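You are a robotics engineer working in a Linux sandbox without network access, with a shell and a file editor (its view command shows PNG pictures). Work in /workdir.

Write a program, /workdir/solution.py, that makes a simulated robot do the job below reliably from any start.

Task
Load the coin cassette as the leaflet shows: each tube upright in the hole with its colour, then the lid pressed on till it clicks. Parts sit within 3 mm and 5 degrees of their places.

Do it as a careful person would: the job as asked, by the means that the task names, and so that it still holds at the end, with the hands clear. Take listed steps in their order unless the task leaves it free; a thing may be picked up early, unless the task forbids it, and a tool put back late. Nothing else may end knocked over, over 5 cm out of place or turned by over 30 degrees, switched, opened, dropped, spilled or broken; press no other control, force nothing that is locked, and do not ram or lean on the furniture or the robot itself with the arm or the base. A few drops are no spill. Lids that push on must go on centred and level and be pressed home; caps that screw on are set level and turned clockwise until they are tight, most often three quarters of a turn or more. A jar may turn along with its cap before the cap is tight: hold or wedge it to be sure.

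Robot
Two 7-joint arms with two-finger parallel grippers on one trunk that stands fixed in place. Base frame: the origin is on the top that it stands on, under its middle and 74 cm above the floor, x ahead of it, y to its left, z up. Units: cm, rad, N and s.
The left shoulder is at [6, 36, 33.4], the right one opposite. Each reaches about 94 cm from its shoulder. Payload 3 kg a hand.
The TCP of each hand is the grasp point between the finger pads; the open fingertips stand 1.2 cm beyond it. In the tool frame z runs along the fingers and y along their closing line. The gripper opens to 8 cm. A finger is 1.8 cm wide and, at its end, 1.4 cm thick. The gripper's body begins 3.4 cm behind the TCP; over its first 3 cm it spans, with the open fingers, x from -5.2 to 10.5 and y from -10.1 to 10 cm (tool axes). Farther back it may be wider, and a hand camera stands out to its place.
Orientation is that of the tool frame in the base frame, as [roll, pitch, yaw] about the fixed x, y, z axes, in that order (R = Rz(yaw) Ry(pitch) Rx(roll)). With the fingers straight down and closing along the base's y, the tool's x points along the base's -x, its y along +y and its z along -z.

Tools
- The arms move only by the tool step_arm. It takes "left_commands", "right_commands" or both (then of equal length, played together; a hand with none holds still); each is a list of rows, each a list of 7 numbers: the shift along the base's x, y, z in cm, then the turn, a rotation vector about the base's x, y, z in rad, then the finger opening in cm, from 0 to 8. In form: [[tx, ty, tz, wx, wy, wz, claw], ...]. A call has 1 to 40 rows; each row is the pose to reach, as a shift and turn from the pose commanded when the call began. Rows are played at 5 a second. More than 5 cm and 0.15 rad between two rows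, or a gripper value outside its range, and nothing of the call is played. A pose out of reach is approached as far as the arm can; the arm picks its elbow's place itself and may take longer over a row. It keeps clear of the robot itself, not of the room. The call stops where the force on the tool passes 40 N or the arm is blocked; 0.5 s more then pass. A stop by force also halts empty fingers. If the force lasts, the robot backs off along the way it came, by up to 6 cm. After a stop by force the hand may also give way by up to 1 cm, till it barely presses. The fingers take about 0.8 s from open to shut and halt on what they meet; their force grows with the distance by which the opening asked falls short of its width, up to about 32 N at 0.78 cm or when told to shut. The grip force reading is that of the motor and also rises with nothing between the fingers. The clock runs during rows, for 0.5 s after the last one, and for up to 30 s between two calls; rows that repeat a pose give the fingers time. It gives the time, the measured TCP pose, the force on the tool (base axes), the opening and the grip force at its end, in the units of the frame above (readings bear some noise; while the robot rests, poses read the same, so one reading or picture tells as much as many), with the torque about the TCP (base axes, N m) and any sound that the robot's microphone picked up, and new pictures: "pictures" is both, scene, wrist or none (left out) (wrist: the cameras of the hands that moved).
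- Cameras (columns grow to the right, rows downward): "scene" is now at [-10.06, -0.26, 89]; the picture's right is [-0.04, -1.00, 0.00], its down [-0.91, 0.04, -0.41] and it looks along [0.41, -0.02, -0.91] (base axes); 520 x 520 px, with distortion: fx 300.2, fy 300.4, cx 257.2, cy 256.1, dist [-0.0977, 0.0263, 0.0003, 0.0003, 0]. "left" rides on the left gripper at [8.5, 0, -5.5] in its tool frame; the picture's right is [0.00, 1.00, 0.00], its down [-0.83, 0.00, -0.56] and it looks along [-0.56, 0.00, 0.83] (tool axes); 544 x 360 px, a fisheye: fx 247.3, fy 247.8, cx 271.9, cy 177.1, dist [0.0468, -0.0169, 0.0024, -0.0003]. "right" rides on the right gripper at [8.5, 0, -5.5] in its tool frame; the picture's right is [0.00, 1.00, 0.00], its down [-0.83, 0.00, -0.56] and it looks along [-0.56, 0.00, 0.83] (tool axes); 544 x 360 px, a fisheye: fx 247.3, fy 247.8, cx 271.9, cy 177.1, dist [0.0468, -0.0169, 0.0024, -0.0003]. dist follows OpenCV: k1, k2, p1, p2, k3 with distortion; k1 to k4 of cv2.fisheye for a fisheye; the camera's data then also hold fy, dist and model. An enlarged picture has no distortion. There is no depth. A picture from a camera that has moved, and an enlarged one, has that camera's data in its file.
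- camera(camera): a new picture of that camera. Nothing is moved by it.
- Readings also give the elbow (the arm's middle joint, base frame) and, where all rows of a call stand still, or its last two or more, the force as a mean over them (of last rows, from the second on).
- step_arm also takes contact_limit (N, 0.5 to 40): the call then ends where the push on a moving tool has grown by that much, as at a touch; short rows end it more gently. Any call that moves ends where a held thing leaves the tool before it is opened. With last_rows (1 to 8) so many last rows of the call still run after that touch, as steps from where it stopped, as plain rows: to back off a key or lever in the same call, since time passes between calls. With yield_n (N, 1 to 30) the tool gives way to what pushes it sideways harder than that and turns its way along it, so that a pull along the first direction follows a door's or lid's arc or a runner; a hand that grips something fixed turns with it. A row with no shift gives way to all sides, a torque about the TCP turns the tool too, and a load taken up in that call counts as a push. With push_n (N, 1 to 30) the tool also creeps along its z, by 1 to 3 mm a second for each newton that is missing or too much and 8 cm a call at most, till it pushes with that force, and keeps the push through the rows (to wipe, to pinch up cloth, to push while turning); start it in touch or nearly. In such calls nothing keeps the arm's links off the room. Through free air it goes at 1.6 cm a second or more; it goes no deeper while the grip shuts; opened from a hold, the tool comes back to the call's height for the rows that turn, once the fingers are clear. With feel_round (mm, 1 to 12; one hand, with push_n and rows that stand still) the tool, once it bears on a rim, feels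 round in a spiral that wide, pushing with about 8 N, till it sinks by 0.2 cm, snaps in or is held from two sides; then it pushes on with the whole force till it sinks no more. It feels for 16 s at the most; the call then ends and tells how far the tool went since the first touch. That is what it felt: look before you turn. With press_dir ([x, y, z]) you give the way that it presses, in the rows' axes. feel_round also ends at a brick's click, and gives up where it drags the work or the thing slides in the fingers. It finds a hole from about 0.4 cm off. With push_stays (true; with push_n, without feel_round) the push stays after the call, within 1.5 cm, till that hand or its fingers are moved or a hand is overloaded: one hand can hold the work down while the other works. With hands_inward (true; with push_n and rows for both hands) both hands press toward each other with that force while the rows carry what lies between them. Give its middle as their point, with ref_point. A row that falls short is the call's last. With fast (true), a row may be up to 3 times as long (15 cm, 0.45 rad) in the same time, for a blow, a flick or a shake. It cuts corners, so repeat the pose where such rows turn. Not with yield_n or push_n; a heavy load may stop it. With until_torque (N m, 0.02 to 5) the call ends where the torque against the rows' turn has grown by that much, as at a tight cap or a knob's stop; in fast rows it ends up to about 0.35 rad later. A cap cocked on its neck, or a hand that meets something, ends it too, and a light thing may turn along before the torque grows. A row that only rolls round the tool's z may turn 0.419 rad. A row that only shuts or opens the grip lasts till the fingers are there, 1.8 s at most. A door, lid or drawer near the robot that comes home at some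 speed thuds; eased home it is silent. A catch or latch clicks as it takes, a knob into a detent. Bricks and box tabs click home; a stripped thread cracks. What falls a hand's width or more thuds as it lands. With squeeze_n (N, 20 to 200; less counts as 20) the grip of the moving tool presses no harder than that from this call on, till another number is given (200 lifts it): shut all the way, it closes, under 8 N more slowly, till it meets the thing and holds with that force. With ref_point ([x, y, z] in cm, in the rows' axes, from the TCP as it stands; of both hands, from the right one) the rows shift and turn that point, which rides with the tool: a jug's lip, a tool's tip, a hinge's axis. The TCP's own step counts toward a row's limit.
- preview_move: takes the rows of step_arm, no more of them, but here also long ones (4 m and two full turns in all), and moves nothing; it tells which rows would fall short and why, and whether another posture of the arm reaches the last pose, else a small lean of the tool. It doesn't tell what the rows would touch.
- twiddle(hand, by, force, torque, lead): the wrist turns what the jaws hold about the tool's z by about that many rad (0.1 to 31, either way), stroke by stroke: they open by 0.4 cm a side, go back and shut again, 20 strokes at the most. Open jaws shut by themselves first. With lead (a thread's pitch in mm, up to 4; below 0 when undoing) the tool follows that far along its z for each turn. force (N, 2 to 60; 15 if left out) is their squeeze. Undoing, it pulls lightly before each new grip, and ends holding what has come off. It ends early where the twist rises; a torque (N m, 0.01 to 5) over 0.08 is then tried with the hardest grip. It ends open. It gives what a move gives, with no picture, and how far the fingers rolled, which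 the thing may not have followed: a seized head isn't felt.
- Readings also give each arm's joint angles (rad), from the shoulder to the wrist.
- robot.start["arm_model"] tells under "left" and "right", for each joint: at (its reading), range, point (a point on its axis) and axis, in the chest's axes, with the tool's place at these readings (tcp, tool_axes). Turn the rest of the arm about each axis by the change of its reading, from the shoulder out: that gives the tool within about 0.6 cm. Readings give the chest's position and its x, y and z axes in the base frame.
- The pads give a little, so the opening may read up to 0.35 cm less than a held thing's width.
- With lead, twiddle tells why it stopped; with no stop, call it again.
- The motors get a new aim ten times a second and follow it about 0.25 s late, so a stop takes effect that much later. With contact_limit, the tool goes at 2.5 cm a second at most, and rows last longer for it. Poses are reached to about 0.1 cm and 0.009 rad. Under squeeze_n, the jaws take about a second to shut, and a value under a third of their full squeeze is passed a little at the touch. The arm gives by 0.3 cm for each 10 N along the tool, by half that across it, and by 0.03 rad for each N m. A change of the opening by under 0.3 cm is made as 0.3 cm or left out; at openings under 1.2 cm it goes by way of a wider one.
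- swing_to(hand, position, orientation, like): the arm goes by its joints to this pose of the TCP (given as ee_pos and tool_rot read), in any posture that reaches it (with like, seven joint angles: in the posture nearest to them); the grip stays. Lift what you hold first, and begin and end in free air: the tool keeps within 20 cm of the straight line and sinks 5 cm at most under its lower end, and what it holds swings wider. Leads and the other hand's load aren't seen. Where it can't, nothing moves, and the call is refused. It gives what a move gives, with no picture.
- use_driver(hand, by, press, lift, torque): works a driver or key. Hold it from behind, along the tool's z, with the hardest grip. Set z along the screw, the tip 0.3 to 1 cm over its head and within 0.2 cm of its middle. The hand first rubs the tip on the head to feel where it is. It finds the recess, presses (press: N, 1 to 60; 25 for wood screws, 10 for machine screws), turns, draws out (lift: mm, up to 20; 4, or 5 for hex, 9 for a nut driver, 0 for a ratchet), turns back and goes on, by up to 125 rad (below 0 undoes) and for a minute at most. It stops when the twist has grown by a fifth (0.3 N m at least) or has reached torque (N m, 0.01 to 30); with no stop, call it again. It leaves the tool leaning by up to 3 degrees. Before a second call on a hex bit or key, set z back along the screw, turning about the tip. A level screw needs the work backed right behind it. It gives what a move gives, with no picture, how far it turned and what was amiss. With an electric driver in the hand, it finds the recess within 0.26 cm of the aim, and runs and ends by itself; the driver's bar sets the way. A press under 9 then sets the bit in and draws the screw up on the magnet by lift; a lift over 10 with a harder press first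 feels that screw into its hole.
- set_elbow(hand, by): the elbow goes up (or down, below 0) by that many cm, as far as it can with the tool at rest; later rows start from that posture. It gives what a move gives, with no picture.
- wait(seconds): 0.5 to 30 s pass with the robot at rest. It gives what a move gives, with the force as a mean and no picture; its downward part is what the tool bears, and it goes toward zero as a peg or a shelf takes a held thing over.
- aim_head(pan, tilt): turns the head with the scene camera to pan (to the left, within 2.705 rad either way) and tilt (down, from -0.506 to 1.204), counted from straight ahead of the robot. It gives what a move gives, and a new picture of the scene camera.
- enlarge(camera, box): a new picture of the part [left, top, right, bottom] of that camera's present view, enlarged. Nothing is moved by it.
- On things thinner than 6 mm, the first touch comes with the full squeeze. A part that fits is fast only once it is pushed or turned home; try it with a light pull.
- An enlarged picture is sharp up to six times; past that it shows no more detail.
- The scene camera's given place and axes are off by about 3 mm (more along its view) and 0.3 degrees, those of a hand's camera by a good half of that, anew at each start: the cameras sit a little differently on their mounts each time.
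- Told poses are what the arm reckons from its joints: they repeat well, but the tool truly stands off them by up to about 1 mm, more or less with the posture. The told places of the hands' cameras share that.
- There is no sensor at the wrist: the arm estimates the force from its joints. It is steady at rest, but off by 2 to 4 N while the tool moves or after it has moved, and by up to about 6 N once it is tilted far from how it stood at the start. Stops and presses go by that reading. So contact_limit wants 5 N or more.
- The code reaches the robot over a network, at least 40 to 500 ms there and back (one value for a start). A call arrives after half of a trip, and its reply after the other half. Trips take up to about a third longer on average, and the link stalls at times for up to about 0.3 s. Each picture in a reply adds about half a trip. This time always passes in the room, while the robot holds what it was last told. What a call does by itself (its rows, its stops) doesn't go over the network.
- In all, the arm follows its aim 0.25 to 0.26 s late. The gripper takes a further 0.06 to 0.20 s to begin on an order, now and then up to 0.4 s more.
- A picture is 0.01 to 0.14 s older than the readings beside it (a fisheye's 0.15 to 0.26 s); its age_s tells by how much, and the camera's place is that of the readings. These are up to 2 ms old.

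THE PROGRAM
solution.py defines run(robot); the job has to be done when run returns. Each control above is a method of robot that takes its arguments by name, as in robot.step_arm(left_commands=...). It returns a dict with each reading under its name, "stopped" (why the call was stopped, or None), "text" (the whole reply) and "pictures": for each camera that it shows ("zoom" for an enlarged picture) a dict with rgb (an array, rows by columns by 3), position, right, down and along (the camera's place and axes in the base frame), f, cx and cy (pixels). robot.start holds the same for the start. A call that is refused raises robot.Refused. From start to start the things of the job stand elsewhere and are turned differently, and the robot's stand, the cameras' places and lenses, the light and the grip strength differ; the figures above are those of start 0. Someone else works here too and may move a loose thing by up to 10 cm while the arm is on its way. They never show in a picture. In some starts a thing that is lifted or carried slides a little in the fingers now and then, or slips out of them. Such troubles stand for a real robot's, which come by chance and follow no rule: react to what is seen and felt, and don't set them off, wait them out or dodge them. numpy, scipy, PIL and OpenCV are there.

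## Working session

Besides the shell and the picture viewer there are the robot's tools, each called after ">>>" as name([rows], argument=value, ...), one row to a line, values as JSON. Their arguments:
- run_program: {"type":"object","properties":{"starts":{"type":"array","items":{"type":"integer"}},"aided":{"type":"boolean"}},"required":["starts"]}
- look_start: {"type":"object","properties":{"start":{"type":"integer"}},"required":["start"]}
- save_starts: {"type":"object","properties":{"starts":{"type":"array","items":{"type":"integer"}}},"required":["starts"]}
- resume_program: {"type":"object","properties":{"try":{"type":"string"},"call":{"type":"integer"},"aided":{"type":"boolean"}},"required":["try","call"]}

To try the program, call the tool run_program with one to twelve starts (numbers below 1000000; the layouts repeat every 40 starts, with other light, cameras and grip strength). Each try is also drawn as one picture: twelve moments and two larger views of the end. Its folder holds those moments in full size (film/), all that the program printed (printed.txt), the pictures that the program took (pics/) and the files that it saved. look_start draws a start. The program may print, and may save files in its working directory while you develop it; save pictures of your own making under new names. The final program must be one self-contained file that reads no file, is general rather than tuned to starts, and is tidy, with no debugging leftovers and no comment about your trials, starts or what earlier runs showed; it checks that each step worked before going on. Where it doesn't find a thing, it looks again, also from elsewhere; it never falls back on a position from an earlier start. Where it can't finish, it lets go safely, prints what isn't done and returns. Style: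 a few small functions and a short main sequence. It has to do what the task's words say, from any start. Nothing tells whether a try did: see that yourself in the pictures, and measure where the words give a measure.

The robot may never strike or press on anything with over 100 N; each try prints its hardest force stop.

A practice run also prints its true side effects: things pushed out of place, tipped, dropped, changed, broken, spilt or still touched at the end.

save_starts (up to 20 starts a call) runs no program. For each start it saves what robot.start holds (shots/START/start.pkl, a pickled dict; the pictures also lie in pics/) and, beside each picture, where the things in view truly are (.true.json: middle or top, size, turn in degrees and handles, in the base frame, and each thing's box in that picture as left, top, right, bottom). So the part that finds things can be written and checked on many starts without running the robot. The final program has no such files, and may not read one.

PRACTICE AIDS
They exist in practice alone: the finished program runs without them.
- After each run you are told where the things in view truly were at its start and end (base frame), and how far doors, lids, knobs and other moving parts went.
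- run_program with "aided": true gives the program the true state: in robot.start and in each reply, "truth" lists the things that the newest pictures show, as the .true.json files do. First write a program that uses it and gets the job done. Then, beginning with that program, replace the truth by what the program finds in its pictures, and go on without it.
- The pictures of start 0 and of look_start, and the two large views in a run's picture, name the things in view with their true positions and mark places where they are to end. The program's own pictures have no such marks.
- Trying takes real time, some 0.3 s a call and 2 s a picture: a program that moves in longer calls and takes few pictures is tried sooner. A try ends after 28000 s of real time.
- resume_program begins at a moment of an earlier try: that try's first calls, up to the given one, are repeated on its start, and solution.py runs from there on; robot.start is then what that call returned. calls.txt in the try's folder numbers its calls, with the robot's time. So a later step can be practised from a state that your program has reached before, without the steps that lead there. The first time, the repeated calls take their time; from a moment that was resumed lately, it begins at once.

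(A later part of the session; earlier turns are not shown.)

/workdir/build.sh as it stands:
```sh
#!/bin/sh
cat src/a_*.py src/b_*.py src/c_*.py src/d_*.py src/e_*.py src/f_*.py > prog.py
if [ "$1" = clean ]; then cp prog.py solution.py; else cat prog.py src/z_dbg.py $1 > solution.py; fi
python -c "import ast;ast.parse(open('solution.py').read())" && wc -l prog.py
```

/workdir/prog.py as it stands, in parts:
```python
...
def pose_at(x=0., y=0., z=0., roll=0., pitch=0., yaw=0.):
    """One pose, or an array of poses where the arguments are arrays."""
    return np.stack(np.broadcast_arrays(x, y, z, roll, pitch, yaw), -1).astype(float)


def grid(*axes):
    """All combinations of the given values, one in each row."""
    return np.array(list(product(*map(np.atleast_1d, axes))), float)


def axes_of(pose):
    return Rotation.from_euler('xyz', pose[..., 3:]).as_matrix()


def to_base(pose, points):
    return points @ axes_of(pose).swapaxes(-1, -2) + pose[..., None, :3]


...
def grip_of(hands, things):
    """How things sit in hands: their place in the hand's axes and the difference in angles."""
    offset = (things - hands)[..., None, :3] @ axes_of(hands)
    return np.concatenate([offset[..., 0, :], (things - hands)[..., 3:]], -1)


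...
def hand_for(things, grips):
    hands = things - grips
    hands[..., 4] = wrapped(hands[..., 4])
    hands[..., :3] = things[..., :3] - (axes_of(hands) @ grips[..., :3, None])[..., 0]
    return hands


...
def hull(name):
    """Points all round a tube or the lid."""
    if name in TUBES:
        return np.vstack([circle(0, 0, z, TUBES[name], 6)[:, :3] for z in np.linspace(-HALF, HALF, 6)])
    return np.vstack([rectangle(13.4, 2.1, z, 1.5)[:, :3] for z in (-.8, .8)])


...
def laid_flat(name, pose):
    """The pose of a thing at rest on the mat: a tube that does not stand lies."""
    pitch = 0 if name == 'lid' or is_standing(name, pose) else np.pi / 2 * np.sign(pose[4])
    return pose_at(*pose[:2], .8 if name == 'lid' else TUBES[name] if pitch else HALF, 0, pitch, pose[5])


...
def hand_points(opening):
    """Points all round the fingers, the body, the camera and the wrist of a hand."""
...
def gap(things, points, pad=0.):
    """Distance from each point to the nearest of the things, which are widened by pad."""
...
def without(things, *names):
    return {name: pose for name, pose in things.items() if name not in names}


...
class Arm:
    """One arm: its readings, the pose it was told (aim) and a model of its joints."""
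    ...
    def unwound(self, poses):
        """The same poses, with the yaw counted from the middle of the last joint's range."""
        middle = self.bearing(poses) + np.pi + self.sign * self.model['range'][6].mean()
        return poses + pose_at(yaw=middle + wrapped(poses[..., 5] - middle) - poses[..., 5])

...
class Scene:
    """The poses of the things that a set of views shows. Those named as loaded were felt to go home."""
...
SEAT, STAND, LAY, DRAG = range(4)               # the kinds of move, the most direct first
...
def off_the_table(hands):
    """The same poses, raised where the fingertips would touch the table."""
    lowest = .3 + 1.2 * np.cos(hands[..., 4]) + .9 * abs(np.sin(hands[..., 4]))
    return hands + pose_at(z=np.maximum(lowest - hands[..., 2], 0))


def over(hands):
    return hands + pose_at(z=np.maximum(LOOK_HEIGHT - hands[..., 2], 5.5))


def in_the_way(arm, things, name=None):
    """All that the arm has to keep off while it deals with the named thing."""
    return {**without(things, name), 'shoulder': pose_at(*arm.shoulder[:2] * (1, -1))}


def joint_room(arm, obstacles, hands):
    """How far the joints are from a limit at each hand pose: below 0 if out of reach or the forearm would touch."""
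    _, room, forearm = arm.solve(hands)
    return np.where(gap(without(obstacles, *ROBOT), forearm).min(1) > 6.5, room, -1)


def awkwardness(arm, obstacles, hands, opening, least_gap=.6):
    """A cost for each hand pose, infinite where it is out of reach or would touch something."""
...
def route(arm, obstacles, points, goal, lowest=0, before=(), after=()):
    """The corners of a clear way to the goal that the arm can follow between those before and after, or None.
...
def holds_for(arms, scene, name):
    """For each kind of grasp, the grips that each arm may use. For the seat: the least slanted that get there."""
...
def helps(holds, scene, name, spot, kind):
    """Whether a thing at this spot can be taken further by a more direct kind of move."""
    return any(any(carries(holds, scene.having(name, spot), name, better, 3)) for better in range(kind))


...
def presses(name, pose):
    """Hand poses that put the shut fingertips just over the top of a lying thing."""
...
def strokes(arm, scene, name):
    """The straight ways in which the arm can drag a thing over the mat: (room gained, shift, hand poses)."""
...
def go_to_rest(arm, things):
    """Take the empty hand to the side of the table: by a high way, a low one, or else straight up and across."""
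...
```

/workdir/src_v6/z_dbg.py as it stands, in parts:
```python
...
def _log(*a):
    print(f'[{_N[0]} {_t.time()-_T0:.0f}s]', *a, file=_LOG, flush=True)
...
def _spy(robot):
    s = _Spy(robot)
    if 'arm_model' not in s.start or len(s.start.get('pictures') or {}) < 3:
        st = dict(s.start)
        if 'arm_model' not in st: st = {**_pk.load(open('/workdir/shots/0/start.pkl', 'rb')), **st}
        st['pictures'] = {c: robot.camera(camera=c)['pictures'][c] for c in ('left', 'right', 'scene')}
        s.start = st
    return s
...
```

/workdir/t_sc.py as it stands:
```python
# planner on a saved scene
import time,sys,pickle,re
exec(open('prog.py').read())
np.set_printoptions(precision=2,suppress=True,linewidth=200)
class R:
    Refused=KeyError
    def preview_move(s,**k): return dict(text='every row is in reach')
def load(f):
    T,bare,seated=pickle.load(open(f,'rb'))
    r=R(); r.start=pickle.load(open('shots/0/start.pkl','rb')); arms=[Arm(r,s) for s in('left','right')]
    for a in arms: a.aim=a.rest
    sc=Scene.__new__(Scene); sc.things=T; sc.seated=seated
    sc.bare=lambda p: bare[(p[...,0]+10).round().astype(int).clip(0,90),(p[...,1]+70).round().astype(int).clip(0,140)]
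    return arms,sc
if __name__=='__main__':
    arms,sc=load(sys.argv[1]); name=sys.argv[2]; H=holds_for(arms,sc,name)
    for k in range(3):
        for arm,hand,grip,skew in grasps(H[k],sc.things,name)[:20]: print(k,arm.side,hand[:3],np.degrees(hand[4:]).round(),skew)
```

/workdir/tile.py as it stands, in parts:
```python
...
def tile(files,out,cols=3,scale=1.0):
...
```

View /workdir/runs/044_start31/film.png

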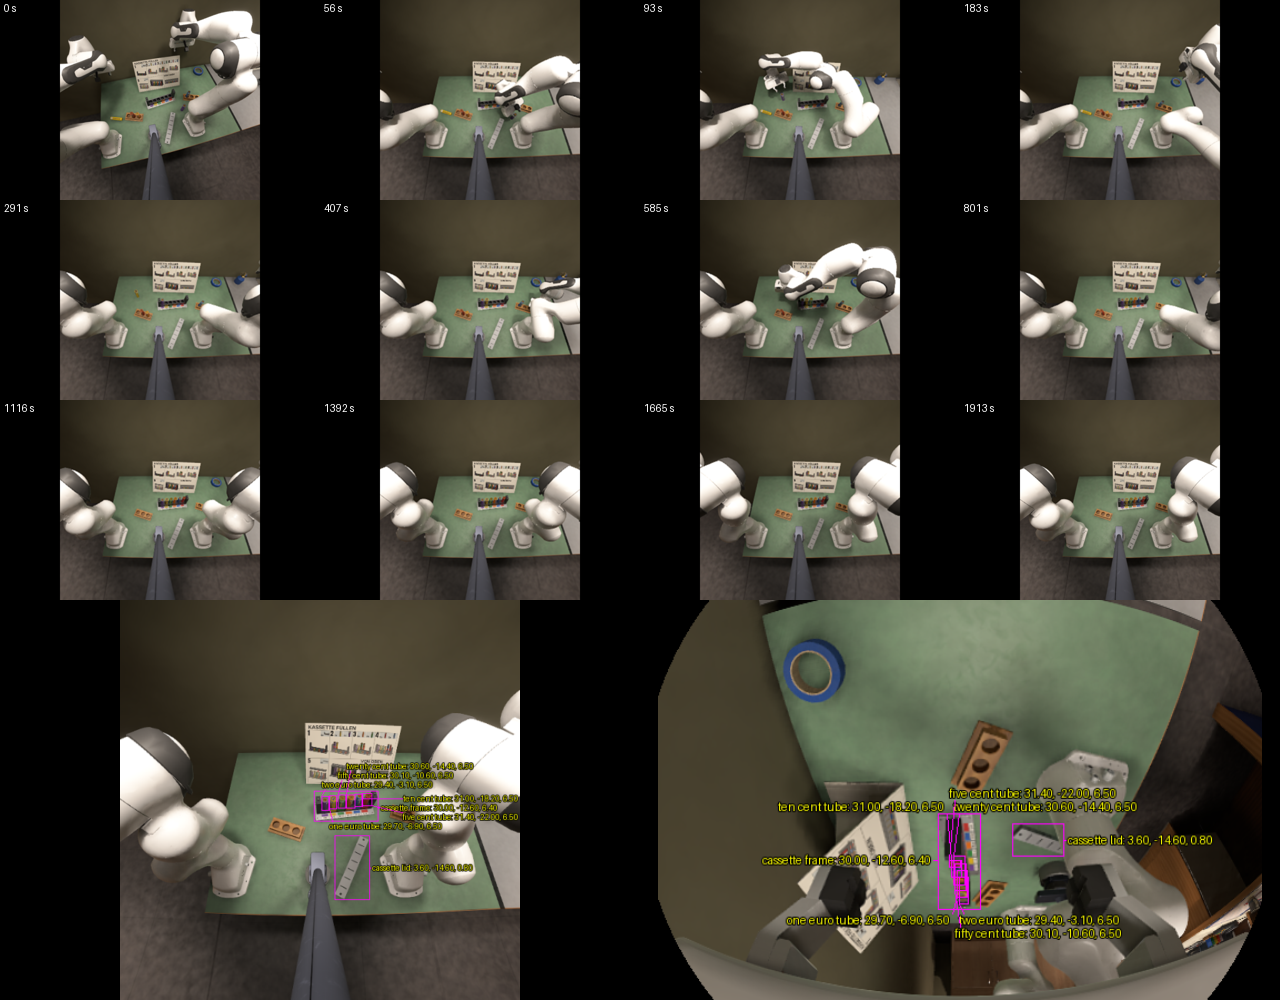

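```bash
cd /workdir && cat runs/044_start31/printed.txt | head -30; cut -c1-230 runs/045_start31/log.txt | head -50
```

```text
lid: no way to reach it
lid: no way to reach it
lid: no way to reach it
lid: no way to reach it
lid: no way to reach it
lid: no way to reach it
lid: no way to reach it
lid: no way to reach it
lid: no way to reach it
lid: no way to reach it
lid: no way to reach it
lid: no way to reach it
lid: no way to reach it
lid: no way to reach it
lid: no way to reach it
not done: lid
[5 548s] SURVEY 4 leaflet 3.78 (43.8,-15.2,0.0 p0 y-1); frame 3.51 (29.6,-12.3,0.0 p0 y277); tape 1.48 (55.2,-63.0,0.0 p0 y0); stand 1 2.83 (19.4,14.2,0.0 p0 y252); stand 2 1.84 (25.9,-43.0,0.0 p0 y72); red inf (31.0,-21.6,6.5 p0 
[8 558s]   preview left hand would fall short: row 5, 6, 7 (row 5: the arm would meet the robot's body; short by 11.0 cm and 0.332 rad; no clear posture reaches the last pose from
[9 559s]   preview left hand would fall short: row 5, 6, 7 (row 5: the arm would meet the robot's body; short by 7.5 cm and 0.157 rad; no clear posture reaches the last pose from 
[10 560s]   preview left hand would fall short: row 5, 6, 7 (row 5: the arm would meet the robot's body; short by 3.6 cm and 0.07 rad; no clear posture reaches the last pose from h
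[11 561s]   preview left hand would fall short: row 5, 6, 7 (row 5: the arm would meet the other arm; short by 1.3 cm and 0.052 rad; another posture of the arm reaches the last pos
[12 562s]   preview left hand would fall short: row 5, 6, 7 (row 5: the arm would meet the robot's body; short by 6.8 cm and 0.122 rad; another posture of the arm reaches the last 
[13 563s]   preview left hand would fall short: row 5, 6, 7 (row 5: the arm would meet the robot's body; short by 2.2 cm and 0.07 rad; another posture of the arm reaches the last p
[14 564s]   preview left hand would fall short: row 5, 6, 7 (row 5: the arm would meet the robot's body; short by 1.3 cm and 0.035 rad; another posture of the arm reaches the last 
[15 565s]   preview left hand would fall short: row 3, 4 (row 3: the arm would meet the other arm; short by 5.4 cm and 0.105 rad; another posture of the arm reaches the last pose)
[16 566s]   preview left hand would fall short: row 3, 4, 5 (row 3: the arm would meet the other arm; short by 4.6 cm and 0.122 rad; another posture of the arm reaches the last pos
[20 581s] RETRY lid: no way to reach it
[34 628s] SURVEY 8 leaflet 8.20 (43.5,-15.2,0.0 p0 y-2); frame 6.33 (29.6,-12.5,0.0 p0 y276); tape 1.77 (55.2,-63.0,0.0 p0 y0); stand 1 5.35 (19.6,13.7,0.0 p0 y73); stand 2 2.87 (25.9,-43.0,0.0 p0 y73); red inf (31.1,-21.9,6.5 p0 
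[37 642s]   preview left hand would fall short: row 5, 6, 7 (row 5: the arm would meet the robot's body; short by 11.9 cm and 0.332 rad; no clear posture reaches the last pose from
[38 643s]   preview left hand would fall short: row 5, 6, 7 (row 5: the arm would meet the robot's body; short by 8.0 cm and 0.209 rad; no clear posture reaches the last pose from 
[39 644s]   preview left hand would fall short: row 5, 6, 7 (row 5: the arm would meet the robot's body; short by 4.6 cm and 0.087 rad; no clear posture reaches the last pose from 
[40 645s]   preview left hand would fall short: row 3, 4, 5 (row 3: the arm would meet the robot's body; short by 12.7 cm and 0.227 rad; no clear posture reaches the last pose from
[41 646s]   preview left hand would fall short: row 3, 4, 5 (row 3: the arm would meet the robot's body; short by 5.8 cm and 0.157 rad; no clear posture reaches the last pose from 
[42 648s]   preview left hand would fall short: row 5, 6 (row 5: the arm would meet the other arm; short by 1.8 cm and 0.052 rad; another posture of the arm reaches the last pose)
[43 649s]   preview left hand would fall short: row 5, 6 (row 5: the arm would meet the other arm; short by 1.8 cm and 0.052 rad; another posture of the arm reaches the last pose)
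[44 649s]   preview left hand would fall short: row 5, 6 (row 5: the arm would meet the other arm; short by 1.9 cm and 0.035 rad; another posture of the arm reaches the last pose)
[48 664s] RETRY lid: no way to reach it
[62 709s] SURVEY 8 leaflet 8.14 (43.5,-15.5,0.0 p0 y-2); frame 6.37 (29.6,-12.2,0.0 p0 y277); tape 1.76 (55.2,-63.0,0.0 p0 y0); stand 1 5.36 (19.6,14.0,0.0 p0 y72); stand 2 2.85 (26.0,-42.9,0.0 p0 y74); red inf (31.1,-21.6,6.5 p0 
[62 709s] END
```

```bash
cd /workdir && cat > /tmp/x31.py <<'EOF'

def run(robot):
    robot = _spy(robot)
    arms = [Arm(robot, side) for side in ('left', 'right')]
    T, B, seated = _pk.load(open('/workdir/runs/045_start31/scene_005.pkl', 'rb'))
    for arm in arms: go_to_rest(arm, T)
    n = 'lid'; pose = T[n]
    def ways(degrees, spots):
        grips = pose_at(pitch=np.radians(np.repeat(degrees, len(spots))))
        grips[:, :3] = -(axes_of(grips) @ np.tile(spots, (len(degrees), 1))[..., None])[..., 0]
        return grips
    degs = np.arange(-70, 71, 10); al = np.arange(-12, 13, 2)
    G = ways(degs, grid(al, 0, .65)); lab = grid(degs, al)
    for arm in arms:
        for P in (pose, pose + pose_at(yaw=np.pi)):
            hands = arm.unwound(off_the_table(hand_for(np.tile(P, (len(G), 1)), G))); ob = in_the_way(arm, T, n)
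            room = joint_room(arm, ob, hands); pts = to_base(hands, hand_points(6.6))
            for h, r, p, l in zip(hands, room, pts, lab):
                if r > 0:
                    g = {k: round(float(gap({k: v}, p).min()), 1) for k, v in ob.items()}; g = {k: v for k, v in g.items() if v < (1.5 if k != 'table' else 0)}
                    if min(g.values(), default=1) > 0:
                        way = route(arm, in_the_way(arm, T), hand_points(6.6), over(h), 18, (), [h])
                        _log('CAND', arm.side, l, h[:3], np.degrees(h[4:]).round(), 'room %.2f' % r, g, 'OK' if way else 'no')
EOF
./build.sh /tmp/x31.py
```

```text
1238 prog.py
```

>>> resume_program(try="044_start31", call=407)

```text
start 31: the program ran to its end; ended at 913 s after 44 calls; force stops 0; side effects: none; picture: runs/046_start31/film.png
truly, at the start (base frame, cm): cassette frame middle [30.0, -12.6, 6.4], turned -84.0 degrees; two euro tube middle [16.5, -29.7, 5.3], turned 136.0 degrees; one euro tube middle [21.5, 29.8, 1.3], turned -18.0 degrees; twenty cent tube middle [18.4, 9.5, 6.0], turned -80.0 degrees; ten cent tube middle [27.8, -38.2, 6.0], turned -119.0 degrees; five cent tube middle [19.9, 14.1, 6.0], turned -91.0 degrees; cassette lid middle [3.6, -14.6, 0.8], turned -27.0 degrees; leaflet middle [53.0, -15.5, 13.3], turned -92.0 degrees; masking tape middle [55.8, -63.0, 1.3], turned -90.0 degrees; tube stand middle [19.9, 14.1, 1.4], turned -108.0 degrees
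truly, at the end (base frame, cm): cassette frame middle [30.0, -12.6, 6.4], turned -84.0 degrees; two euro tube middle [29.4, -3.1, 6.5], turned -16.0 degrees; one euro tube middle [29.7, -6.9, 6.5], turned -125.0 degrees; fifty cent tube middle [30.1, -10.6, 6.5], turned -103.0 degrees; twenty cent tube middle [30.6, -14.4, 6.5], turned 121.0 degrees; ten cent tube middle [31.0, -18.2, 6.5], turned -72.0 degrees; five cent tube middle [31.4, -22.0, 6.5], turned -16.0 degrees; cassette lid middle [3.6, -14.6, 0.8], turned -27.0 degrees
```

```bash
cd /workdir && cut -c1-200 runs/046_start31/log.txt | sed 's/hand would fall short//; s/the arm would meet//' | cut -c1-150 | head -90
```

```text
[1 3s]   preview left : row 5, 6, 7 (row 5:  the robot's body; short by 4.9 cm and 0.122 rad; another posture of the arm reaches the last 
[2 4s]   preview left : row 6, 7 (row 6:  the robot's body; short by 5.5 cm and 0.0 rad; another posture of the arm reaches the last pose)
[3 5s]   preview left : row 5, 6, 7 (row 5:  the robot's body; short by 1.0 cm and 0.017 rad; another posture of the arm reaches the last 
[4 6s]   preview left : row 6, 7 (row 6:  the robot's body; short by 12.2 cm and 0.0 rad; another posture of the arm reaches the last pose
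[4 6s] CAND left [-20.  -6.] [ -2.39 -11.91   1.74] [ 20. -27.] room 0.76 {'pole': 0.2} no
[5 6s]   preview left : row 5, 6 (row 5:  the other arm; short by 1.4 cm and 0.052 rad; another posture of the arm reaches the last pose)
[6 7s]   preview left : row 5 (row 5:  the robot's body; short by 2.4 cm and 0.035 rad; another posture of the arm reaches the last pose)
[7 8s]   preview left : row 5 (row 5:  the robot's body; short by 3.3 cm and 0.087 rad; another posture of the arm reaches the last pose)
[8 9s]   preview left : row 5, 6, 7 (row 5:  the robot's body; short by 2.7 cm and 0.087 rad; another posture of the arm reaches the last 
[8 9s] CAND left [-20.  -4.] [ -0.61 -12.82   1.74] [ 20. -27.] room 0.79 {'pole': 0.7} no
[8 9s] CAND left [-20.  -2.] [  1.17 -13.73   1.74] [ 20. -27.] room 0.82 {'shoulder': 0.8} no
[8 9s] CAND left [-20.   0.] [  2.95 -14.63   1.74] [ 20. -27.] room 0.85 {'base 2': 0.9, 'shoulder': 0.4} no
[9 10s]   preview left : row 5, 6, 7 (row 5:  the robot's body; short by 6.8 cm and 0.192 rad; another posture of the arm reaches the last 
[10 10s]   preview left : row 5, 6, 7 (row 5:  the robot's body; short by 1.9 cm and 0.052 rad; another posture of the arm reaches the last 
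[11 11s]   preview left : row 5, 6, 7 (row 5:  the robot's body; short by 3.3 cm and 0.07 rad; another posture of the arm reaches the last p
[12 12s]   preview left : row 5, 6, 7 (row 5:  the other arm; short by 1.5 cm and 0.035 rad; another posture of the arm reaches the last pos
[12 12s] CAND left [-10.  -4.] [ -0.61 -12.82   1.64] [ 10. -27.] room 0.72 {'pole': 0.4} no
[13 13s]   preview left : row 5, 6, 7 (row 5:  the other arm; short by 1.6 cm and 0.035 rad; another posture of the arm reaches the last pos
[14 14s]   preview left : row 5, 6, 7 (row 5:  the other arm; short by 1.9 cm and 0.052 rad; another posture of the arm reaches the last pos
[14 14s] CAND left [-10.  -2.] [  1.17 -13.73   1.64] [ 10. -27.] room 0.75 {'pole': 1.0} no
[14 14s] CAND left [-10.   0.] [  2.95 -14.63   1.64] [ 10. -27.] room 0.77 {} no
[14 14s] CAND left [-10.   2.] [  4.74 -15.54   1.64] [ 10. -27.] room 0.81 {'base 2': 1.1, 'shoulder': 1.0} no
[15 15s]   preview left : row 5, 6, 7 (row 5:  the robot's body; short by 9.1 cm and 0.175 rad; another posture of the arm reaches the last 
[16 16s]   preview left : row 5, 6, 7 (row 5:  the robot's body; short by 5.6 cm and 0.087 rad; another posture of the arm reaches the last 
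[17 16s]   preview left : row 5, 6, 7 (row 5:  the robot's body; short by 5.0 cm and 0.157 rad; another posture of the arm reaches the last 
[18 17s]   preview left : row 5, 6, 7 (row 5:  the robot's body; short by 3.7 cm and 0.087 rad; another posture of the arm reaches the last 
[18 17s] CAND left [ 0. -2.] [  1.17 -13.73   1.5 ] [  0. -27.] room 0.69 {'pole': 0.3} no
[18 17s] CAND left [0. 0.] [  2.95 -14.63   1.5 ] [  0. -27.] room 0.71 {} no
[18 17s] CAND left [0. 2.] [  4.74 -15.54   1.5 ] [  0. -27.] room 0.74 {} no
[18 17s] CAND left [0. 4.] [  6.52 -16.44   1.5 ] [  0. -27.] room 0.77 {'base 2': 1.2} no
[18 17s] CAND left [0. 6.] [  8.3  -17.35   1.5 ] [  0. -27.] room 0.80 {'base 2': 0.1, 'shoulder': 1.3} no
[19 18s]   preview left : row 5, 6, 7 (row 5:  the robot's body; short by 8.6 cm and 0.175 rad; no clear posture reaches the last pose from 
[20 19s]   preview left : row 5, 6, 7 (row 5:  the robot's body; short by 7.7 cm and 0.122 rad; no clear posture reaches the last pose from 
[21 20s]   preview left : row 5, 6, 7 (row 5:  the robot's body; short by 6.7 cm and 0.209 rad; no clear posture reaches the last pose from 
[22 21s]   preview left : row 5, 6, 7 (row 5:  the robot's body; short by 6.3 cm and 0.122 rad; no clear posture reaches the last pose from 
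[22 21s] CAND left [10.  0.] [  2.95 -14.63   1.64] [-10. -27.] room 0.71 {} no
[22 21s] CAND left [10.  2.] [  4.74 -15.54   1.64] [-10. -27.] room 0.73 {} no
[22 21s] CAND left [10.  4.] [  6.52 -16.44   1.64] [-10. -27.] room 0.76 {} no
[22 21s] CAND left [10.  6.] [  8.3  -17.35   1.64] [-10. -27.] room 0.79 {'base 2': 0.4} no
[23 22s]   preview left : row 5, 6, 7 (row 5:  the robot's body; short by 9.6 cm and 0.227 rad; no clear posture reaches the last pose from 
[24 22s]   preview left : row 5, 6, 7 (row 5:  the robot's body; short by 6.3 cm and 0.14 rad; no clear posture reaches the last pose from h
[24 23s] CAND left [20.  0.] [  2.95 -14.63   1.74] [-20. -27.] room 0.32 {'pole': 0.9} no
[24 23s] CAND left [20.  2.] [  4.74 -15.54   1.74] [-20. -27.] room 0.32 {} no
[24 23s] CAND left [20.  4.] [  6.52 -16.44   1.74] [-20. -27.] room 0.33 {} no
[24 23s] CAND left [20.  6.] [  8.3  -17.35   1.74] [-20. -27.] room 0.34 {'base 2': 0.8} no
[24 23s] CAND left [30.  2.] [  4.74 -15.54   1.79] [-30. -27.] room 0.07 {'pole': 0.5} no
[24 23s] CAND left [30.  4.] [  6.52 -16.44   1.79] [-30. -27.] room 0.05 {'pole': 1.4} no
[24 23s] CAND left [30.  6.] [  8.3  -17.35   1.79] [-30. -27.] room 0.04 {'base 2': 1.2} no
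[24 24s] CAND left [30.  8.] [ 10.09 -18.26   1.79] [-30. -27.] room 0.04 {'base 2': 0.1} no
[24 24s] CAND left [40.  4.] [  6.52 -16.44   1.8 ] [-40. -27.] room 0.19 {'pole': 0.6} no
[24 24s] CAND left [40.  6.] [  8.3  -17.35   1.8 ] [-40. -27.] room 0.18 {} no
[24 24s] CAND left [40.  8.] [ 10.09 -18.26   1.8 ] [-40. -27.] room 0.16 {'base 2': 0.5} no
[24 24s] CAND left [50.  6.] [  8.3  -17.35   1.76] [-50. -27.] room 0.36 {'pole': 0.8} no
[24 24s] CAND left [50.  8.] [ 10.09 -18.26   1.76] [-50. -27.] room 0.34 {'base 2': 0.9} no
[24 24s] CAND left [-20.  -6.] [  8.3  -17.35   1.74] [ 20. 153.] room 0.03 {'base 2': 0.8} no
[24 24s] CAND left [-10.  -6.] [  8.3  -17.35   1.64] [ 10. 153.] room 0.50 {'base 2': 0.4} no
[24 24s] CAND left [-10.  -4.] [  6.52 -16.44   1.64] [ 10. 153.] room 0.45 {} no
[24 24s] CAND left [-10.  -2.] [  4.74 -15.54   1.64] [ 10. 153.] room 0.39 {} no
[25 25s]   preview left : row 3, 4, 5 (row 3:  the robot's body; short by 11.2 cm and 0.192 rad; no clear posture reaches the last pose from
[26 26s]   preview left : row 3, 4, 5 (row 3:  the robot's body; short by 6.0 cm and 0.07 rad; no clear posture reaches the last pose from h
[26 27s] CAND left [-10.   0.] [  2.95 -14.63   1.64] [ 10. 153.] room 0.34 {} no
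[26 27s] CAND left [ 0. -6.] [  8.3  -17.35   1.5 ] [  0. 153.] room 0.80 {'base 2': 0.1, 'shoulder': 1.3} no
[26 27s] CAND left [ 0. -4.] [  6.52 -16.44   1.5 ] [  0. 153.] room 0.77 {'base 2': 1.2} no
[26 27s] CAND left [ 0. -2.] [  4.74 -15.54   1.5 ] [  0. 153.] room 0.74 {} no
[26 27s] CAND left [0. 0.] [  2.95 -14.63   1.5 ] [  0. 153.] room 0.71 {} no
[27 29s]   preview left : row 3, 4, 5 (row 3:  the other arm; short by 3.1 cm and 0.087 rad; another posture of the arm reaches the last pos
[28 30s]   preview left : row 3, 4, 5 (row 3:  the robot's body; short by 4.5 cm and 0.105 rad; another posture of the arm reaches the last 
[29 31s]   preview left : row 3, 4, 5 (row 3:  the other arm; short by 3.1 cm and 0.087 rad; another posture of the arm reaches the last pos
[30 32s]   preview left : row 3, 4, 5 (row 3:  the other arm; short by 5.4 cm and 0.07 rad; another posture of the arm reaches the last pose
[30 32s] CAND left [0. 2.] [  1.17 -13.73   1.5 ] [  0. 153.] room 0.69 {'pole': 0.3} no
[30 32s] CAND left [10. -2.] [  4.74 -15.54   1.64] [-10. 153.] room 0.81 {'base 2': 1.1, 'shoulder': 1.0} no
[30 32s] CAND left [10.  0.] [  2.95 -14.63   1.64] [-10. 153.] room 0.77 {} no
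[31 33s]   preview left : row 3, 4 (row 3:  the other arm; short by 4.6 cm and 0.122 rad; another posture of the arm reaches the last pose)
[31 33s] CAND left [10.  2.] [  1.17 -13.73   1.64] [-10. 153.] room 0.75 {'pole': 1.0} no
[32 34s]   preview left : row 3, 4, 5 (row 3:  the robot's body; short by 4.9 cm and 0.087 rad; another posture of the arm reaches the last 
[33 35s]   preview left : row 3 (row 3:  the robot's body; short by 4.5 cm and 0.07 rad; another posture of the arm reaches the last pose)
[34 36s]   preview left : row 3 (row 3:  the robot's body; short by 4.3 cm and 0.052 rad; another posture of the arm reaches the last pose)
[35 37s]   preview left : row 3, 4, 5 (row 3:  the robot's body; short by 4.9 cm and 0.087 rad; another posture of the arm reaches the last 
[35 37s] CAND left [10.  4.] [ -0.61 -12.82   1.64] [-10. 153.] room 0.72 {'pole': 0.4} no
[35 37s] CAND left [20.  0.] [  2.95 -14.63   1.74] [-20. 153.] room 0.85 {'base 2': 0.9, 'shoulder': 0.4} no
[35 37s] CAND left [20.  2.] [  1.17 -13.73   1.74] [-20. 153.] room 0.82 {'shoulder': 0.8} no
[36 38s]   preview left : row 3, 4, 5 (row 3:  the other arm; short by 5.2 cm and 0.14 rad; another posture of the arm reaches the last pose
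[36 38s] CAND left [20.  4.] [ -0.61 -12.82   1.74] [-20. 153.] room 0.79 {'pole': 0.7} no
[37 39s]   preview left : row 3 (row 3:  the robot's body; short by 0.8 cm and 0.017 rad; another posture of the arm reaches the last pose)
[38 40s]   preview left : row 4, 5 (row 4:  the robot's body; short by 5.3 cm and 0.0 rad; another posture of the arm reaches the last pose)
[39 41s]   preview left : row 3, 4, 5 (row 3:  the other arm; short by 5.8 cm and 0.07 rad; another posture of the arm reaches the last pose
[39 41s] CAND left [20.  6.] [ -2.39 -11.91   1.74] [-20. 153.] room 0.76 {'pole': 0.2} no
[39 41s] CAND left [30.  2.] [  1.17 -13.73   1.79] [-30. 153.] room 0.73 {'base 2': 0.9, 'shoulder': 0.3} no
[40 42s]   preview left : row 3, 4 (row 3:  the other arm; short by 3.6 cm and 0.052 rad; another posture of the arm reaches the last pose)
[40 42s] CAND left [30.  4.] [ -0.61 -12.82   1.79] [-30. 153.] room 0.70 {'pole': 0.9, 'base 2': 1.4, 'shoulder': 0.4} no
```

```bash
cd /workdir && cut -c1-200 runs/046_start31/log.txt | sed 's/hand would fall short//; s/the arm would meet//' | cut -c1-130 | tail -n +91 | grep -v 'CAND left' | head -50; cat > t_31b.py <<'EOF'
from t_sc import *
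arms,sc=load(sys.argv[1]); n='lid'; pose=sc.things[n]
for arm in arms:
    ob={**in_the_way(arm, sc.things, n), 'margin': pose_at()}
    st=arm.unwound(presses(n,pose)); c=awkwardness(arm,ob,st,0); print(arm.side,len(st),(c<np.inf).sum())
    for k in np.argsort(c)[:60:6]:
        if c[k]<np.inf: print('  ',st[k][:3],np.degrees(st[k][4:]).round(),round(c[k],2))
    for gain,shift,hands in strokes(arm,sc,n): print(' stroke',round(gain,2),shift[:2],[(h[:2].round(),np.degrees(h[4:]).round()) for h in hands])
EOF
export OMP_NUM_THREADS=1; timeout 300 python t_31b.py runs/045_start31/scene_005.pkl | cut -c1-200
```

```text
[41 43s]   preview left : row 3, 4 (row 3:  the other arm; short by 5.6 cm and 0.14 rad; another posture of the arm reaches the la
[41 43s] CAND right [20.  0.] [  2.95 -14.63   1.74] [-20. 333.] room 0.06 {'pole': 0.9} no
[41 43s] CAND right [20.  2.] [  4.74 -15.54   1.74] [-20. 333.] room 0.05 {} no
[41 43s] CAND right [20.  4.] [  6.52 -16.44   1.74] [-20. 333.] room 0.03 {} no
[41 43s] CAND right [30.  2.] [  4.74 -15.54   1.79] [-30. 333.] room 0.09 {'pole': 0.5} no
[41 43s] CAND right [30.  4.] [  6.52 -16.44   1.79] [-30. 333.] room 0.06 {'pole': 1.4} no
[41 43s] CAND right [30.  6.] [  8.3  -17.35   1.79] [-30. 333.] room 0.04 {'base 2': 1.2} no
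[41 43s] CAND right [30.  8.] [ 10.09 -18.26   1.79] [-30. 333.] room 0.02 {'base 2': 0.1} no
[41 43s] CAND right [40.  4.] [  6.52 -16.44   1.8 ] [-40. 333.] room 0.13 {'pole': 0.6} no
[41 43s] CAND right [40.  6.] [  8.3  -17.35   1.8 ] [-40. 333.] room 0.10 {} no
[41 43s] CAND right [40.  8.] [ 10.09 -18.26   1.8 ] [-40. 333.] room 0.08 {'base 2': 0.5} no
[41 43s] CAND right [50.  6.] [  8.3  -17.35   1.76] [-50. 333.] room 0.18 {'pole': 0.8} no
[41 43s] CAND right [50.  8.] [ 10.09 -18.26   1.76] [-50. 333.] room 0.15 {'base 2': 0.9} no
[41 44s] CAND right [30.  2.] [  1.17 -13.73   1.79] [-30. 153.] room 0.07 {'base 2': 0.9} no
[41 44s] CAND right [30.  4.] [ -0.61 -12.82   1.79] [-30. 153.] room 0.08 {'pole': 0.9, 'base 2': 1.4} no
[41 44s] CAND right [40.  4.] [ -0.61 -12.82   1.8 ] [-40. 153.] room 0.06 {'pole': 1.3, 'base 2': 1.0} no
[41 44s] CAND right [50.  4.] [ -0.61 -12.82   1.76] [-50. 153.] room 0.06 {'base 2': 0.2} no
left 1764 51
   [  9.   -16.24   3.49] [-43. 195.] 3.24
   [ 13.3  -18.54   3.2 ] [ 0. 90.] 3.78
   [ 13.3  -18.54   3.2 ] [  0. -60.] 3.91
   [ 13.59 -19.04   3.39] [ 14. 120.] 4.15
   [ 13.1  -18.6    3.48] [29. 15.] 4.46
   [ 13.44 -18.46   3.49] [-43. 210.] 5.02
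   [  4.   -13.43   3.41] [-57. 195.] 5.64
   [  9.   -16.32   3.49] [-43. 165.] 6.26
   [ 12.01 -20.74   3.48] [29. 15.] 7.22
 stroke -0.8 [11.14 -5.66] [(array([  4., -14.]), array([-43., 180.]))]
 stroke -1.36 [9.99 0.53] [(array([  4., -14.]), array([-43., 165.]))]
right 1764 74
   [ -7.77 -11.09   3.41] [-57. 405.] 1.47
   [ 13.46 -18.5    3.49] [-43. 195.] 1.93
   [ -3.31 -13.35   3.41] [-57. 405.] 2.18
   [-6.68 -8.95  3.41] [-57. 405.] 2.51
   [ -2.3  -11.11   3.41] [-57. 390.] 2.71
   [ 12.3  -20.55   3.49] [-43. 240.] 2.98
   [ 12.36 -20.6    3.49] [-43. 210.] 3.04
   [ -7.44 -10.87   3.49] [-43. 435.] 3.15
   [  3.65 -13.6    3.49] [-43. 165.] 3.32
   [  3.36 -13.64   3.49] [-43. 390.] 3.51
 stroke -0.8 [11.14 -5.66] [(array([  4., -14.]), array([-43., 180.]))]
 stroke -1.58 [13.37 -6.8 ] [(array([  3., -16.]), array([-43., 195.]))]
 stroke -1.36 [9.99 0.53] [(array([ -8., -11.]), array([-57., 405.])), (array([  3., -16.]), array([-43., 195.]))]
 stroke -2.15 [12.48  0.67] [(array([ -8., -11.]), array([-43., 405.]))]
```

```bash
cd /workdir && cat > /tmp/x31.py <<'EOF'

def strokes2(arm, scene, name):
    pose, obstacles = scene.things[name], {**in_the_way(arm, scene.things, name), 'margin': pose_at()}
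    starts = arm.unwound(presses(name, pose))
    first = awkwardness(arm, obstacles, starts, 0)
    steps = np.arange(2.5, 21, 2.5)
    slides = [pose + pose_at(steps * np.cos(h), steps * np.sin(h)) for h in pose[5] + np.arange(0, 6.2, np.pi / 6)]
    for pivot, sense in product((-6, 6), (-1, 1)):
        turned = pose + pose_at(yaw=sense * steps / 17)
        p = np.array([[pivot, 0, 0.]])
        slides.append(turned + pose_at(*(to_base(pose, p) - to_base(turned, p))[:, 0].T))
    for slide in slides:
        best = np.argsort(first)[:300]
        hands, cost = starts[best], first[best]
        for end in slide:
            cost = np.maximum(cost, awkwardness(arm, obstacles, hand_for(end, grip_of(hands, pose)), 0))
            hands, cost = hands[cost < np.inf], cost[cost < np.inf]
            if not len(hands) or gap(without(obstacles, 'table'), to_base(end, hull(name))).min() < -.8:
                break
            yield end, hands[np.argsort(cost)]

def run(robot):
    robot = _spy(robot)
    arms = [Arm(robot, side) for side in ('left', 'right')]
    T, B, seated = _pk.load(open('/workdir/runs/045_start31/scene_005.pkl', 'rb'))
    sc = Scene.__new__(Scene); sc.things = T; sc.seated = seated
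    sc.bare = lambda p: B[(p[...,0]+10).round().astype(int).clip(0,90),(p[...,1]+70).round().astype(int).clip(0,140)]
    for arm in arms: go_to_rest(arm, T)
    n = 'lid'; pose = T[n]; holds = holds_for(arms, sc, n); known = {}
    for arm in arms:
        obstacles = {**in_the_way(arm, T, n), 'margin': pose_at()}
        starts = arm.unwound(presses(n, pose)); first = awkwardness(arm, obstacles, starts, 0); ok = []
        for k in np.argsort(first):
            if first[k] < np.inf:
                h = starts[k]
                way = route(arm, in_the_way(arm, T), hand_points(0), over(h), 18, (), [h])
                _log('PRESS', arm.side, h[:3], np.degrees(h[4:]).round(), '%.1f' % first[k], 'OK' if way else 'no')
                if way: ok.append(tuple(h.round(3)))
        for end, hands in strokes2(arm, sc, n):
            good = [h for h in hands if tuple(h.round(3)) in ok]
            if not good: continue
            key = tuple(end.round(2))
            if key not in known: known[key] = helps(holds, sc, n, laid_flat(n, end), DRAG)
            _log('STROKE', arm.side, end[:2], round(np.degrees(end[5])), len(hands), len(good), 'HELPS' if known[key] else '-')
EOF
./build.sh /tmp/x31.py
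```

```text
1238 prog.py
```

>>> resume_program(try="044_start31", call=407)

```text
start 31: the program ran to its end; ended at 1305 s after 432 calls; force stops 0; side effects: none; picture: runs/047_start31/film.png
truly, at the start (base frame, cm): cassette frame middle [30.0, -12.6, 6.4], turned -84.0 degrees; two euro tube middle [16.5, -29.7, 5.3], turned 136.0 degrees; one euro tube middle [21.5, 29.8, 1.3], turned -18.0 degrees; twenty cent tube middle [18.4, 9.5, 6.0], turned -80.0 degrees; ten cent tube middle [27.8, -38.2, 6.0], turned -119.0 degrees; five cent tube middle [19.9, 14.1, 6.0], turned -91.0 degrees; cassette lid middle [3.6, -14.6, 0.8], turned -27.0 degrees; leaflet middle [53.0, -15.5, 13.3], turned -92.0 degrees; masking tape middle [55.8, -63.0, 1.3], turned -90.0 degrees; tube stand middle [19.9, 14.1, 1.4], turned -108.0 degrees
truly, at the end (base frame, cm): cassette frame middle [30.0, -12.6, 6.4], turned -84.0 degrees; two euro tube middle [29.4, -3.1, 6.5], turned -16.0 degrees; one euro tube middle [29.7, -6.9, 6.5], turned -125.0 degrees; fifty cent tube middle [30.1, -10.6, 6.5], turned -103.0 degrees; twenty cent tube middle [30.6, -14.4, 6.5], turned 121.0 degrees; ten cent tube middle [31.0, -18.2, 6.5], turned -72.0 degrees; five cent tube middle [31.4, -22.0, 6.5], turned -16.0 degrees; cassette lid middle [3.6, -14.6, 0.8], turned -27.0 degrees
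```

```bash
cd /workdir && grep PRESS runs/047_start31/log.txt | cut -d' ' -f3- | awk '{s=$2; n[s]++; if ($NF=="OK") {o[s]++; print n[s], $0}} END {for (k in n) print k, n[k], o[k]}' | cut -c1-80 | head -70; grep STROKE runs/047_start31/log.txt | cut -c1-90
```

```text
3 PRESS left [ 13.46 -18.5    3.49] [-43. 195.] 3.6 OK
6 PRESS left [ 13.3  -18.54   3.2 ] [ 0. 90.] 3.7 OK
9 PRESS left [ 13.3  -18.54   3.2 ] [ 0. 60.] 3.8 OK
10 PRESS left [ 13.3  -18.54   3.2 ] [ 0. 75.] 3.8 OK
17 PRESS left [ 13.3  -18.54   3.2 ] [ 0. 45.] 4.0 OK
29 PRESS left [  8.99 -16.2    3.49] [-43. 210.] 4.8 OK
31 PRESS left [ 13.12 -18.65   3.48] [29. 30.] 4.8 OK
32 PRESS left [  8.13 -18.05   3.41] [-57. 225.] 5.0 OK
36 PRESS left [ 13.42 -18.43   3.49] [-43. 225.] 5.5 OK
38 PRESS left [  4.   -13.43   3.41] [-57. 195.] 5.7 OK
45 PRESS left [  9.22 -15.91   3.41] [-57. 225.] 6.4 OK
48 PRESS left [  8.21 -18.16   3.41] [-57. 210.] 7.1 OK
2 PRESS right [ 13.3  -18.39   3.49] [-43. 270.] 1.7 OK
3 PRESS right [ -3.39 -13.24   3.41] [-57. 390.] 1.9 OK
4 PRESS right [ 13.46 -18.5    3.49] [-43. 195.] 2.0 OK
9 PRESS right [  9.   -16.24   3.49] [-43. 195.] 2.1 OK
11 PRESS right [  7.9  -18.34   3.49] [-43. 210.] 2.1 OK
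13 PRESS right [  8.13 -18.05   3.41] [-57. 225.] 2.3 OK
17 PRESS right [ 12.35 -20.18   3.41] [-57. 255.] 2.4 OK
19 PRESS right [ 13.42 -18.43   3.49] [-43. 225.] 2.6 OK
21 PRESS right [ 13.38 -18.41   3.49] [-43. 240.] 2.6 OK
22 PRESS right [ 13.35 -18.39   3.49] [-43. 255.] 2.6 OK
25 PRESS right [ 13.44 -18.46   3.49] [-43. 210.] 2.8 OK
28 PRESS right [  4.02 -13.56   3.41] [-57. 180.] 2.8 OK
30 PRESS right [  8.99 -16.2    3.49] [-43. 210.] 2.9 OK
31 PRESS right [ 12.26 -20.53   3.49] [-43. 255.] 2.9 OK
32 PRESS right [ 12.3  -20.55   3.49] [-43. 240.] 2.9 OK
33 PRESS right [  7.87 -18.31   3.49] [-43. 225.] 3.0 OK
34 PRESS right [ 12.36 -20.6    3.49] [-43. 210.] 3.0 OK
36 PRESS right [ 12.22 -20.52   3.49] [-43. 270.] 3.1 OK
37 PRESS right [ 12.33 -20.57   3.49] [-43. 225.] 3.1 OK
41 PRESS right [  8.7  -16.43   3.48] [ 29. 405.] 3.2 OK
43 PRESS right [  8.79 -16.49   3.48] [ 29. 435.] 3.2 OK
44 PRESS right [  8.7  -16.43   3.48] [-29. 225.] 3.2 OK
45 PRESS right [  8.79 -16.49   3.48] [-29. 255.] 3.3 OK
46 PRESS right [ 12.37 -20.64   3.49] [-43. 195.] 3.3 OK
48 PRESS right [ 13.46 -18.54   3.49] [-43. 180.] 3.3 OK
56 PRESS right [ 13.44 -18.04   3.41] [-57. 255.] 4.1 OK
57 PRESS right [  9.22 -15.91   3.41] [-57. 225.] 4.1 OK
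60 PRESS right [ 12.48 -20.23   3.41] [-57. 240.] 4.3 OK
61 PRESS right [  8.96 -16.17   3.49] [-43. 225.] 4.6 OK
62 PRESS right [  4.   -13.43   3.41] [-57. 195.] 4.6 OK
63 PRESS right [  8.21 -18.16   3.41] [-57. 210.] 4.6 OK
65 PRESS right [  8.74 -16.47   3.48] [-29. 240.] 5.1 OK
69 PRESS right [  8.74 -16.47   3.48] [ 29. 420.] 5.2 OK
left 51 12
right 74 33
[30 24s] STROKE left [  5.18 -15.76] 333 45 11 -
[30 24s] STROKE left [  7.41 -16.9 ] 333 28 5 -
[32 27s] STROKE left [  9.64 -18.03] 333 14 1 -
[32 28s] STROKE left [  5.45 -14.5 ] 333 45 8 -
[32 28s] STROKE left [  7.95 -14.36] 333 29 5 -
[48 42s] STROKE left [  5.05 -13.27] 333 46 9 -
[50 45s] STROKE left [  7.14 -11.9 ] 333 31 5 HELPS
[52 46s] STROKE left [  9.24 -10.54] 333 13 1 HELPS
[57 51s] STROKE left [  4.09 -12.4 ] 333 36 6 HELPS
[61 56s] STROKE left [  5.22 -10.17] 333 28 1 HELPS
[67 64s] STROKE left [  2.82 -12.13] 333 33 5 HELPS
[71 70s] STROKE left [ 2.69 -9.64] 333 31 4 HELPS
[77 76s] STROKE left [  1.59 -12.54] 333 25 5 -
[92 91s] STROKE left [  0.23 -10.44] 333 17 2 HELPS
[111 105s] STROKE left [-1.14 -8.35] 333 9 1 -
[114 108s] STROKE left [  0.73 -13.5 ] 333 19 4 -
[121 114s] STROKE left [ -1.5  -12.37] 333 10 1 -
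[126 119s] STROKE left [ -3.73 -11.23] 333 5 1 -
[141 134s] STROKE left [  0.46 -14.76] 333 12 3 -
[157 153s] STROKE left [ -2.04 -14.9 ] 333 5 2 -
[158 156s] STROKE left [  0.86 -16.  ] 333 13 6 -
[158 157s] STROKE left [  1.82 -16.86] 333 15 8 -
[158 157s] STROKE left [  0.69 -19.09] 333 2 2 -
[169 167s] STROKE left [ -0.44 -21.32] 333 1 1 -
[169 167s] STROKE left [  3.09 -17.13] 333 20 8 -
[180 189s] STROKE left [  3.22 -19.62] 333 5 5 -
[182 196s] STROKE left [  3.36 -22.12] 333 1 1 -
[182 196s] STROKE left [  4.32 -16.73] 333 26 7 -
[182 197s] STROKE left [  5.68 -18.82] 333 10 6 -
[182 199s] STROKE left [  7.05 -20.92] 333 3 2 -
[199 218s] STROKE left [  2.5  -15.39] 325 14 8 -
[208 227s] STROKE left [  1.94 -16.07] 316 3 3 -
[208 228s] STROKE left [  3.3  -13.82] 341 35 5 -
[208 228s] STROKE left [  3.51 -12.96] 350 21 2 -
[212 233s] STROKE left [  3.6  -12.09] 358 12 1 HELPS
[230 249s] STROKE left [  3.41 -13.88] 325 24 7 -
[250 268s] STROKE left [  3.97 -13.2 ] 316 18 6 -
[250 269s] STROKE left [  2.61 -15.44] 341 41 9 -
[251 274s] STROKE left [  2.4 -16.3] 350 23 3 -
[264 315s] STROKE left [  2.31 -17.18] 358 17 1 -
[264 317s] STROKE left [  2.35 -18.06] 367 8 1 -
[268 327s] STROKE left [  2.51 -18.92] 375 5 1 HELPS
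[301 361s] STROKE right [  5.18 -15.76] 333 52 23 -
[301 362s] STROKE right [  7.41 -16.9 ] 333 26 9 -
[301 362s] STROKE right [  9.64 -18.03] 333 15 4 -
[301 362s] STROKE right [  5.45 -14.5 ] 333 60 26 -
[301 362s] STROKE right [  7.95 -14.36] 333 34 13 -
[301 362s] STROKE right [ 10.44 -14.23] 333 23 8 -
[301 363s] STROKE right [ 12.94 -14.1 ] 333 9 1 -
[301 363s] STROKE right [  5.05 -13.27] 333 58 27 -
[301 363s] STROKE right [  7.14 -11.9 ] 333 31 13 HELPS
[301 363s] STROKE right [  9.24 -10.54] 333 20 9 HELPS
[301 363s] STROKE right [  4.09 -12.4 ] 333 49 25 HELPS
[301 363s] STROKE right [  5.22 -10.17] 333 23 12 HELPS
[301 364s] STROKE right [  2.82 -12.13] 333 45 21 HELPS
[301 364s] STROKE right [ 2.69 -9.64] 333 22 13 HELPS
[301 364s] STROKE right [  1.59 -12.54] 333 46 20 -
[301 364s] STROKE right [  0.23 -10.44] 333 21 7 HELPS
[301 364s] STROKE right [-1.14 -8.35] 333 9 5 -
[301 364s] STROKE right [  0.73 -13.5 ] 333 51 18 -
[301 364s] STROKE right [ -1.5  -12.37] 333 33 9 -
[301 364s] STROKE right [ -3.73 -11.23] 333 25 6 -
[305 369s] STROKE right [ -5.96 -10.1 ] 333 17 4 -
[312 376s] STROKE right [-8.19 -8.97] 333 13 2 -
[312 381s] STROKE right [-10.42  -7.84] 333 12 1 -
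[312 388s] STROKE right [-12.65  -6.7 ] 333 11 1 -
[312 394s] STROKE right [-14.88  -5.57] 333 11 1 -
[312 394s] STROKE right [  0.46 -14.76] 333 55 20 -
[312 394s] STROKE right [ -2.04 -14.9 ] 333 44 11 -
[324 419s] STROKE right [ -4.53 -15.03] 333 39 6 -
[334 434s] STROKE right [ -7.03 -15.17] 333 36 3 -
[346 453s] STROKE right [ -9.53 -15.3 ] 333 34 1 -
[357 474s] STROKE right [-12.02 -15.43] 333 34 1 -
[365 493s] STROKE right [-14.52 -15.57] 333 32 1 -
[371 505s] STROKE right [-17.02 -15.7 ] 333 29 1 HELPS
[371 505s] STROKE right [  0.86 -16.  ] 333 53 19 -
[371 506s] STROKE right [ -1.24 -17.36] 333 42 10 -
[373 513s] STROKE right [ -3.33 -18.72] 333 34 2 -
[375 524s] STROKE right [ -5.43 -20.09] 333 28 1 -
[375 524s] STROKE right [  1.82 -16.86] 333 47 19 -
[375 524s] STROKE right [  0.69 -19.09] 333 29 7 -
[375 524s] STROKE right [ -0.44 -21.32] 333 23 3 -
[375 524s] STROKE right [  3.09 -17.13] 333 44 21 -
[375 524s] STROKE right [  3.22 -19.62] 333 26 11 -
[375 524s] STROKE right [  3.36 -22.12] 333 11 2 -
[375 525s] STROKE right [  4.32 -16.73] 333 47 25 -
[375 525s] STROKE right [  5.68 -18.82] 333 24 12 -
[375 525s] STROKE right [  7.05 -20.92] 333 10 5 -
[375 525s] STROKE right [  2.5  -15.39] 325 49 19 -
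[375 525s] STROKE right [  1.94 -16.07] 316 27 7 -
[388 538s] STROKE right [  1.28 -16.65] 308 15 1 -
[388 538s] STROKE right [  3.3  -13.82] 341 56 24 -
[388 538s] STROKE right [  3.51 -12.96] 350 34 10 -
[388 539s] STROKE right [  3.6  -12.09] 358 24 5 HELPS
[392 543s] STROKE right [  3.56 -11.21] 367 16 1 HELPS
[396 548s] STROKE right [  3.4  -10.34] 375 9 1 HELPS
[400 552s] STROKE right [ 3.1  -9.51] 384 5 1 HELPS
[413 569s] STROKE right [ 2.69 -8.73] 392 2 1 -
[413 569s] STROKE right [  3.41 -13.88] 325 51 29 -
[413 569s] STROKE right [  3.97 -13.2 ] 316 29 22 -
[413 569s] STROKE right [  2.61 -15.44] 341 59 28 -
[413 569s] STROKE right [  2.4 -16.3] 350 40 22 -
[413 569s] STROKE right [  2.31 -17.18] 358 24 14 -
[413 569s] STROKE right [  2.35 -18.06] 367 14 9 -
[413 569s] STROKE right [  2.51 -18.92] 375 9 5 HELPS
[425 592s] STROKE right [  2.81 -19.75] 384 5 3 HELPS
[429 596s] STROKE right [  3.22 -20.53] 392 3 1 HELPS
```

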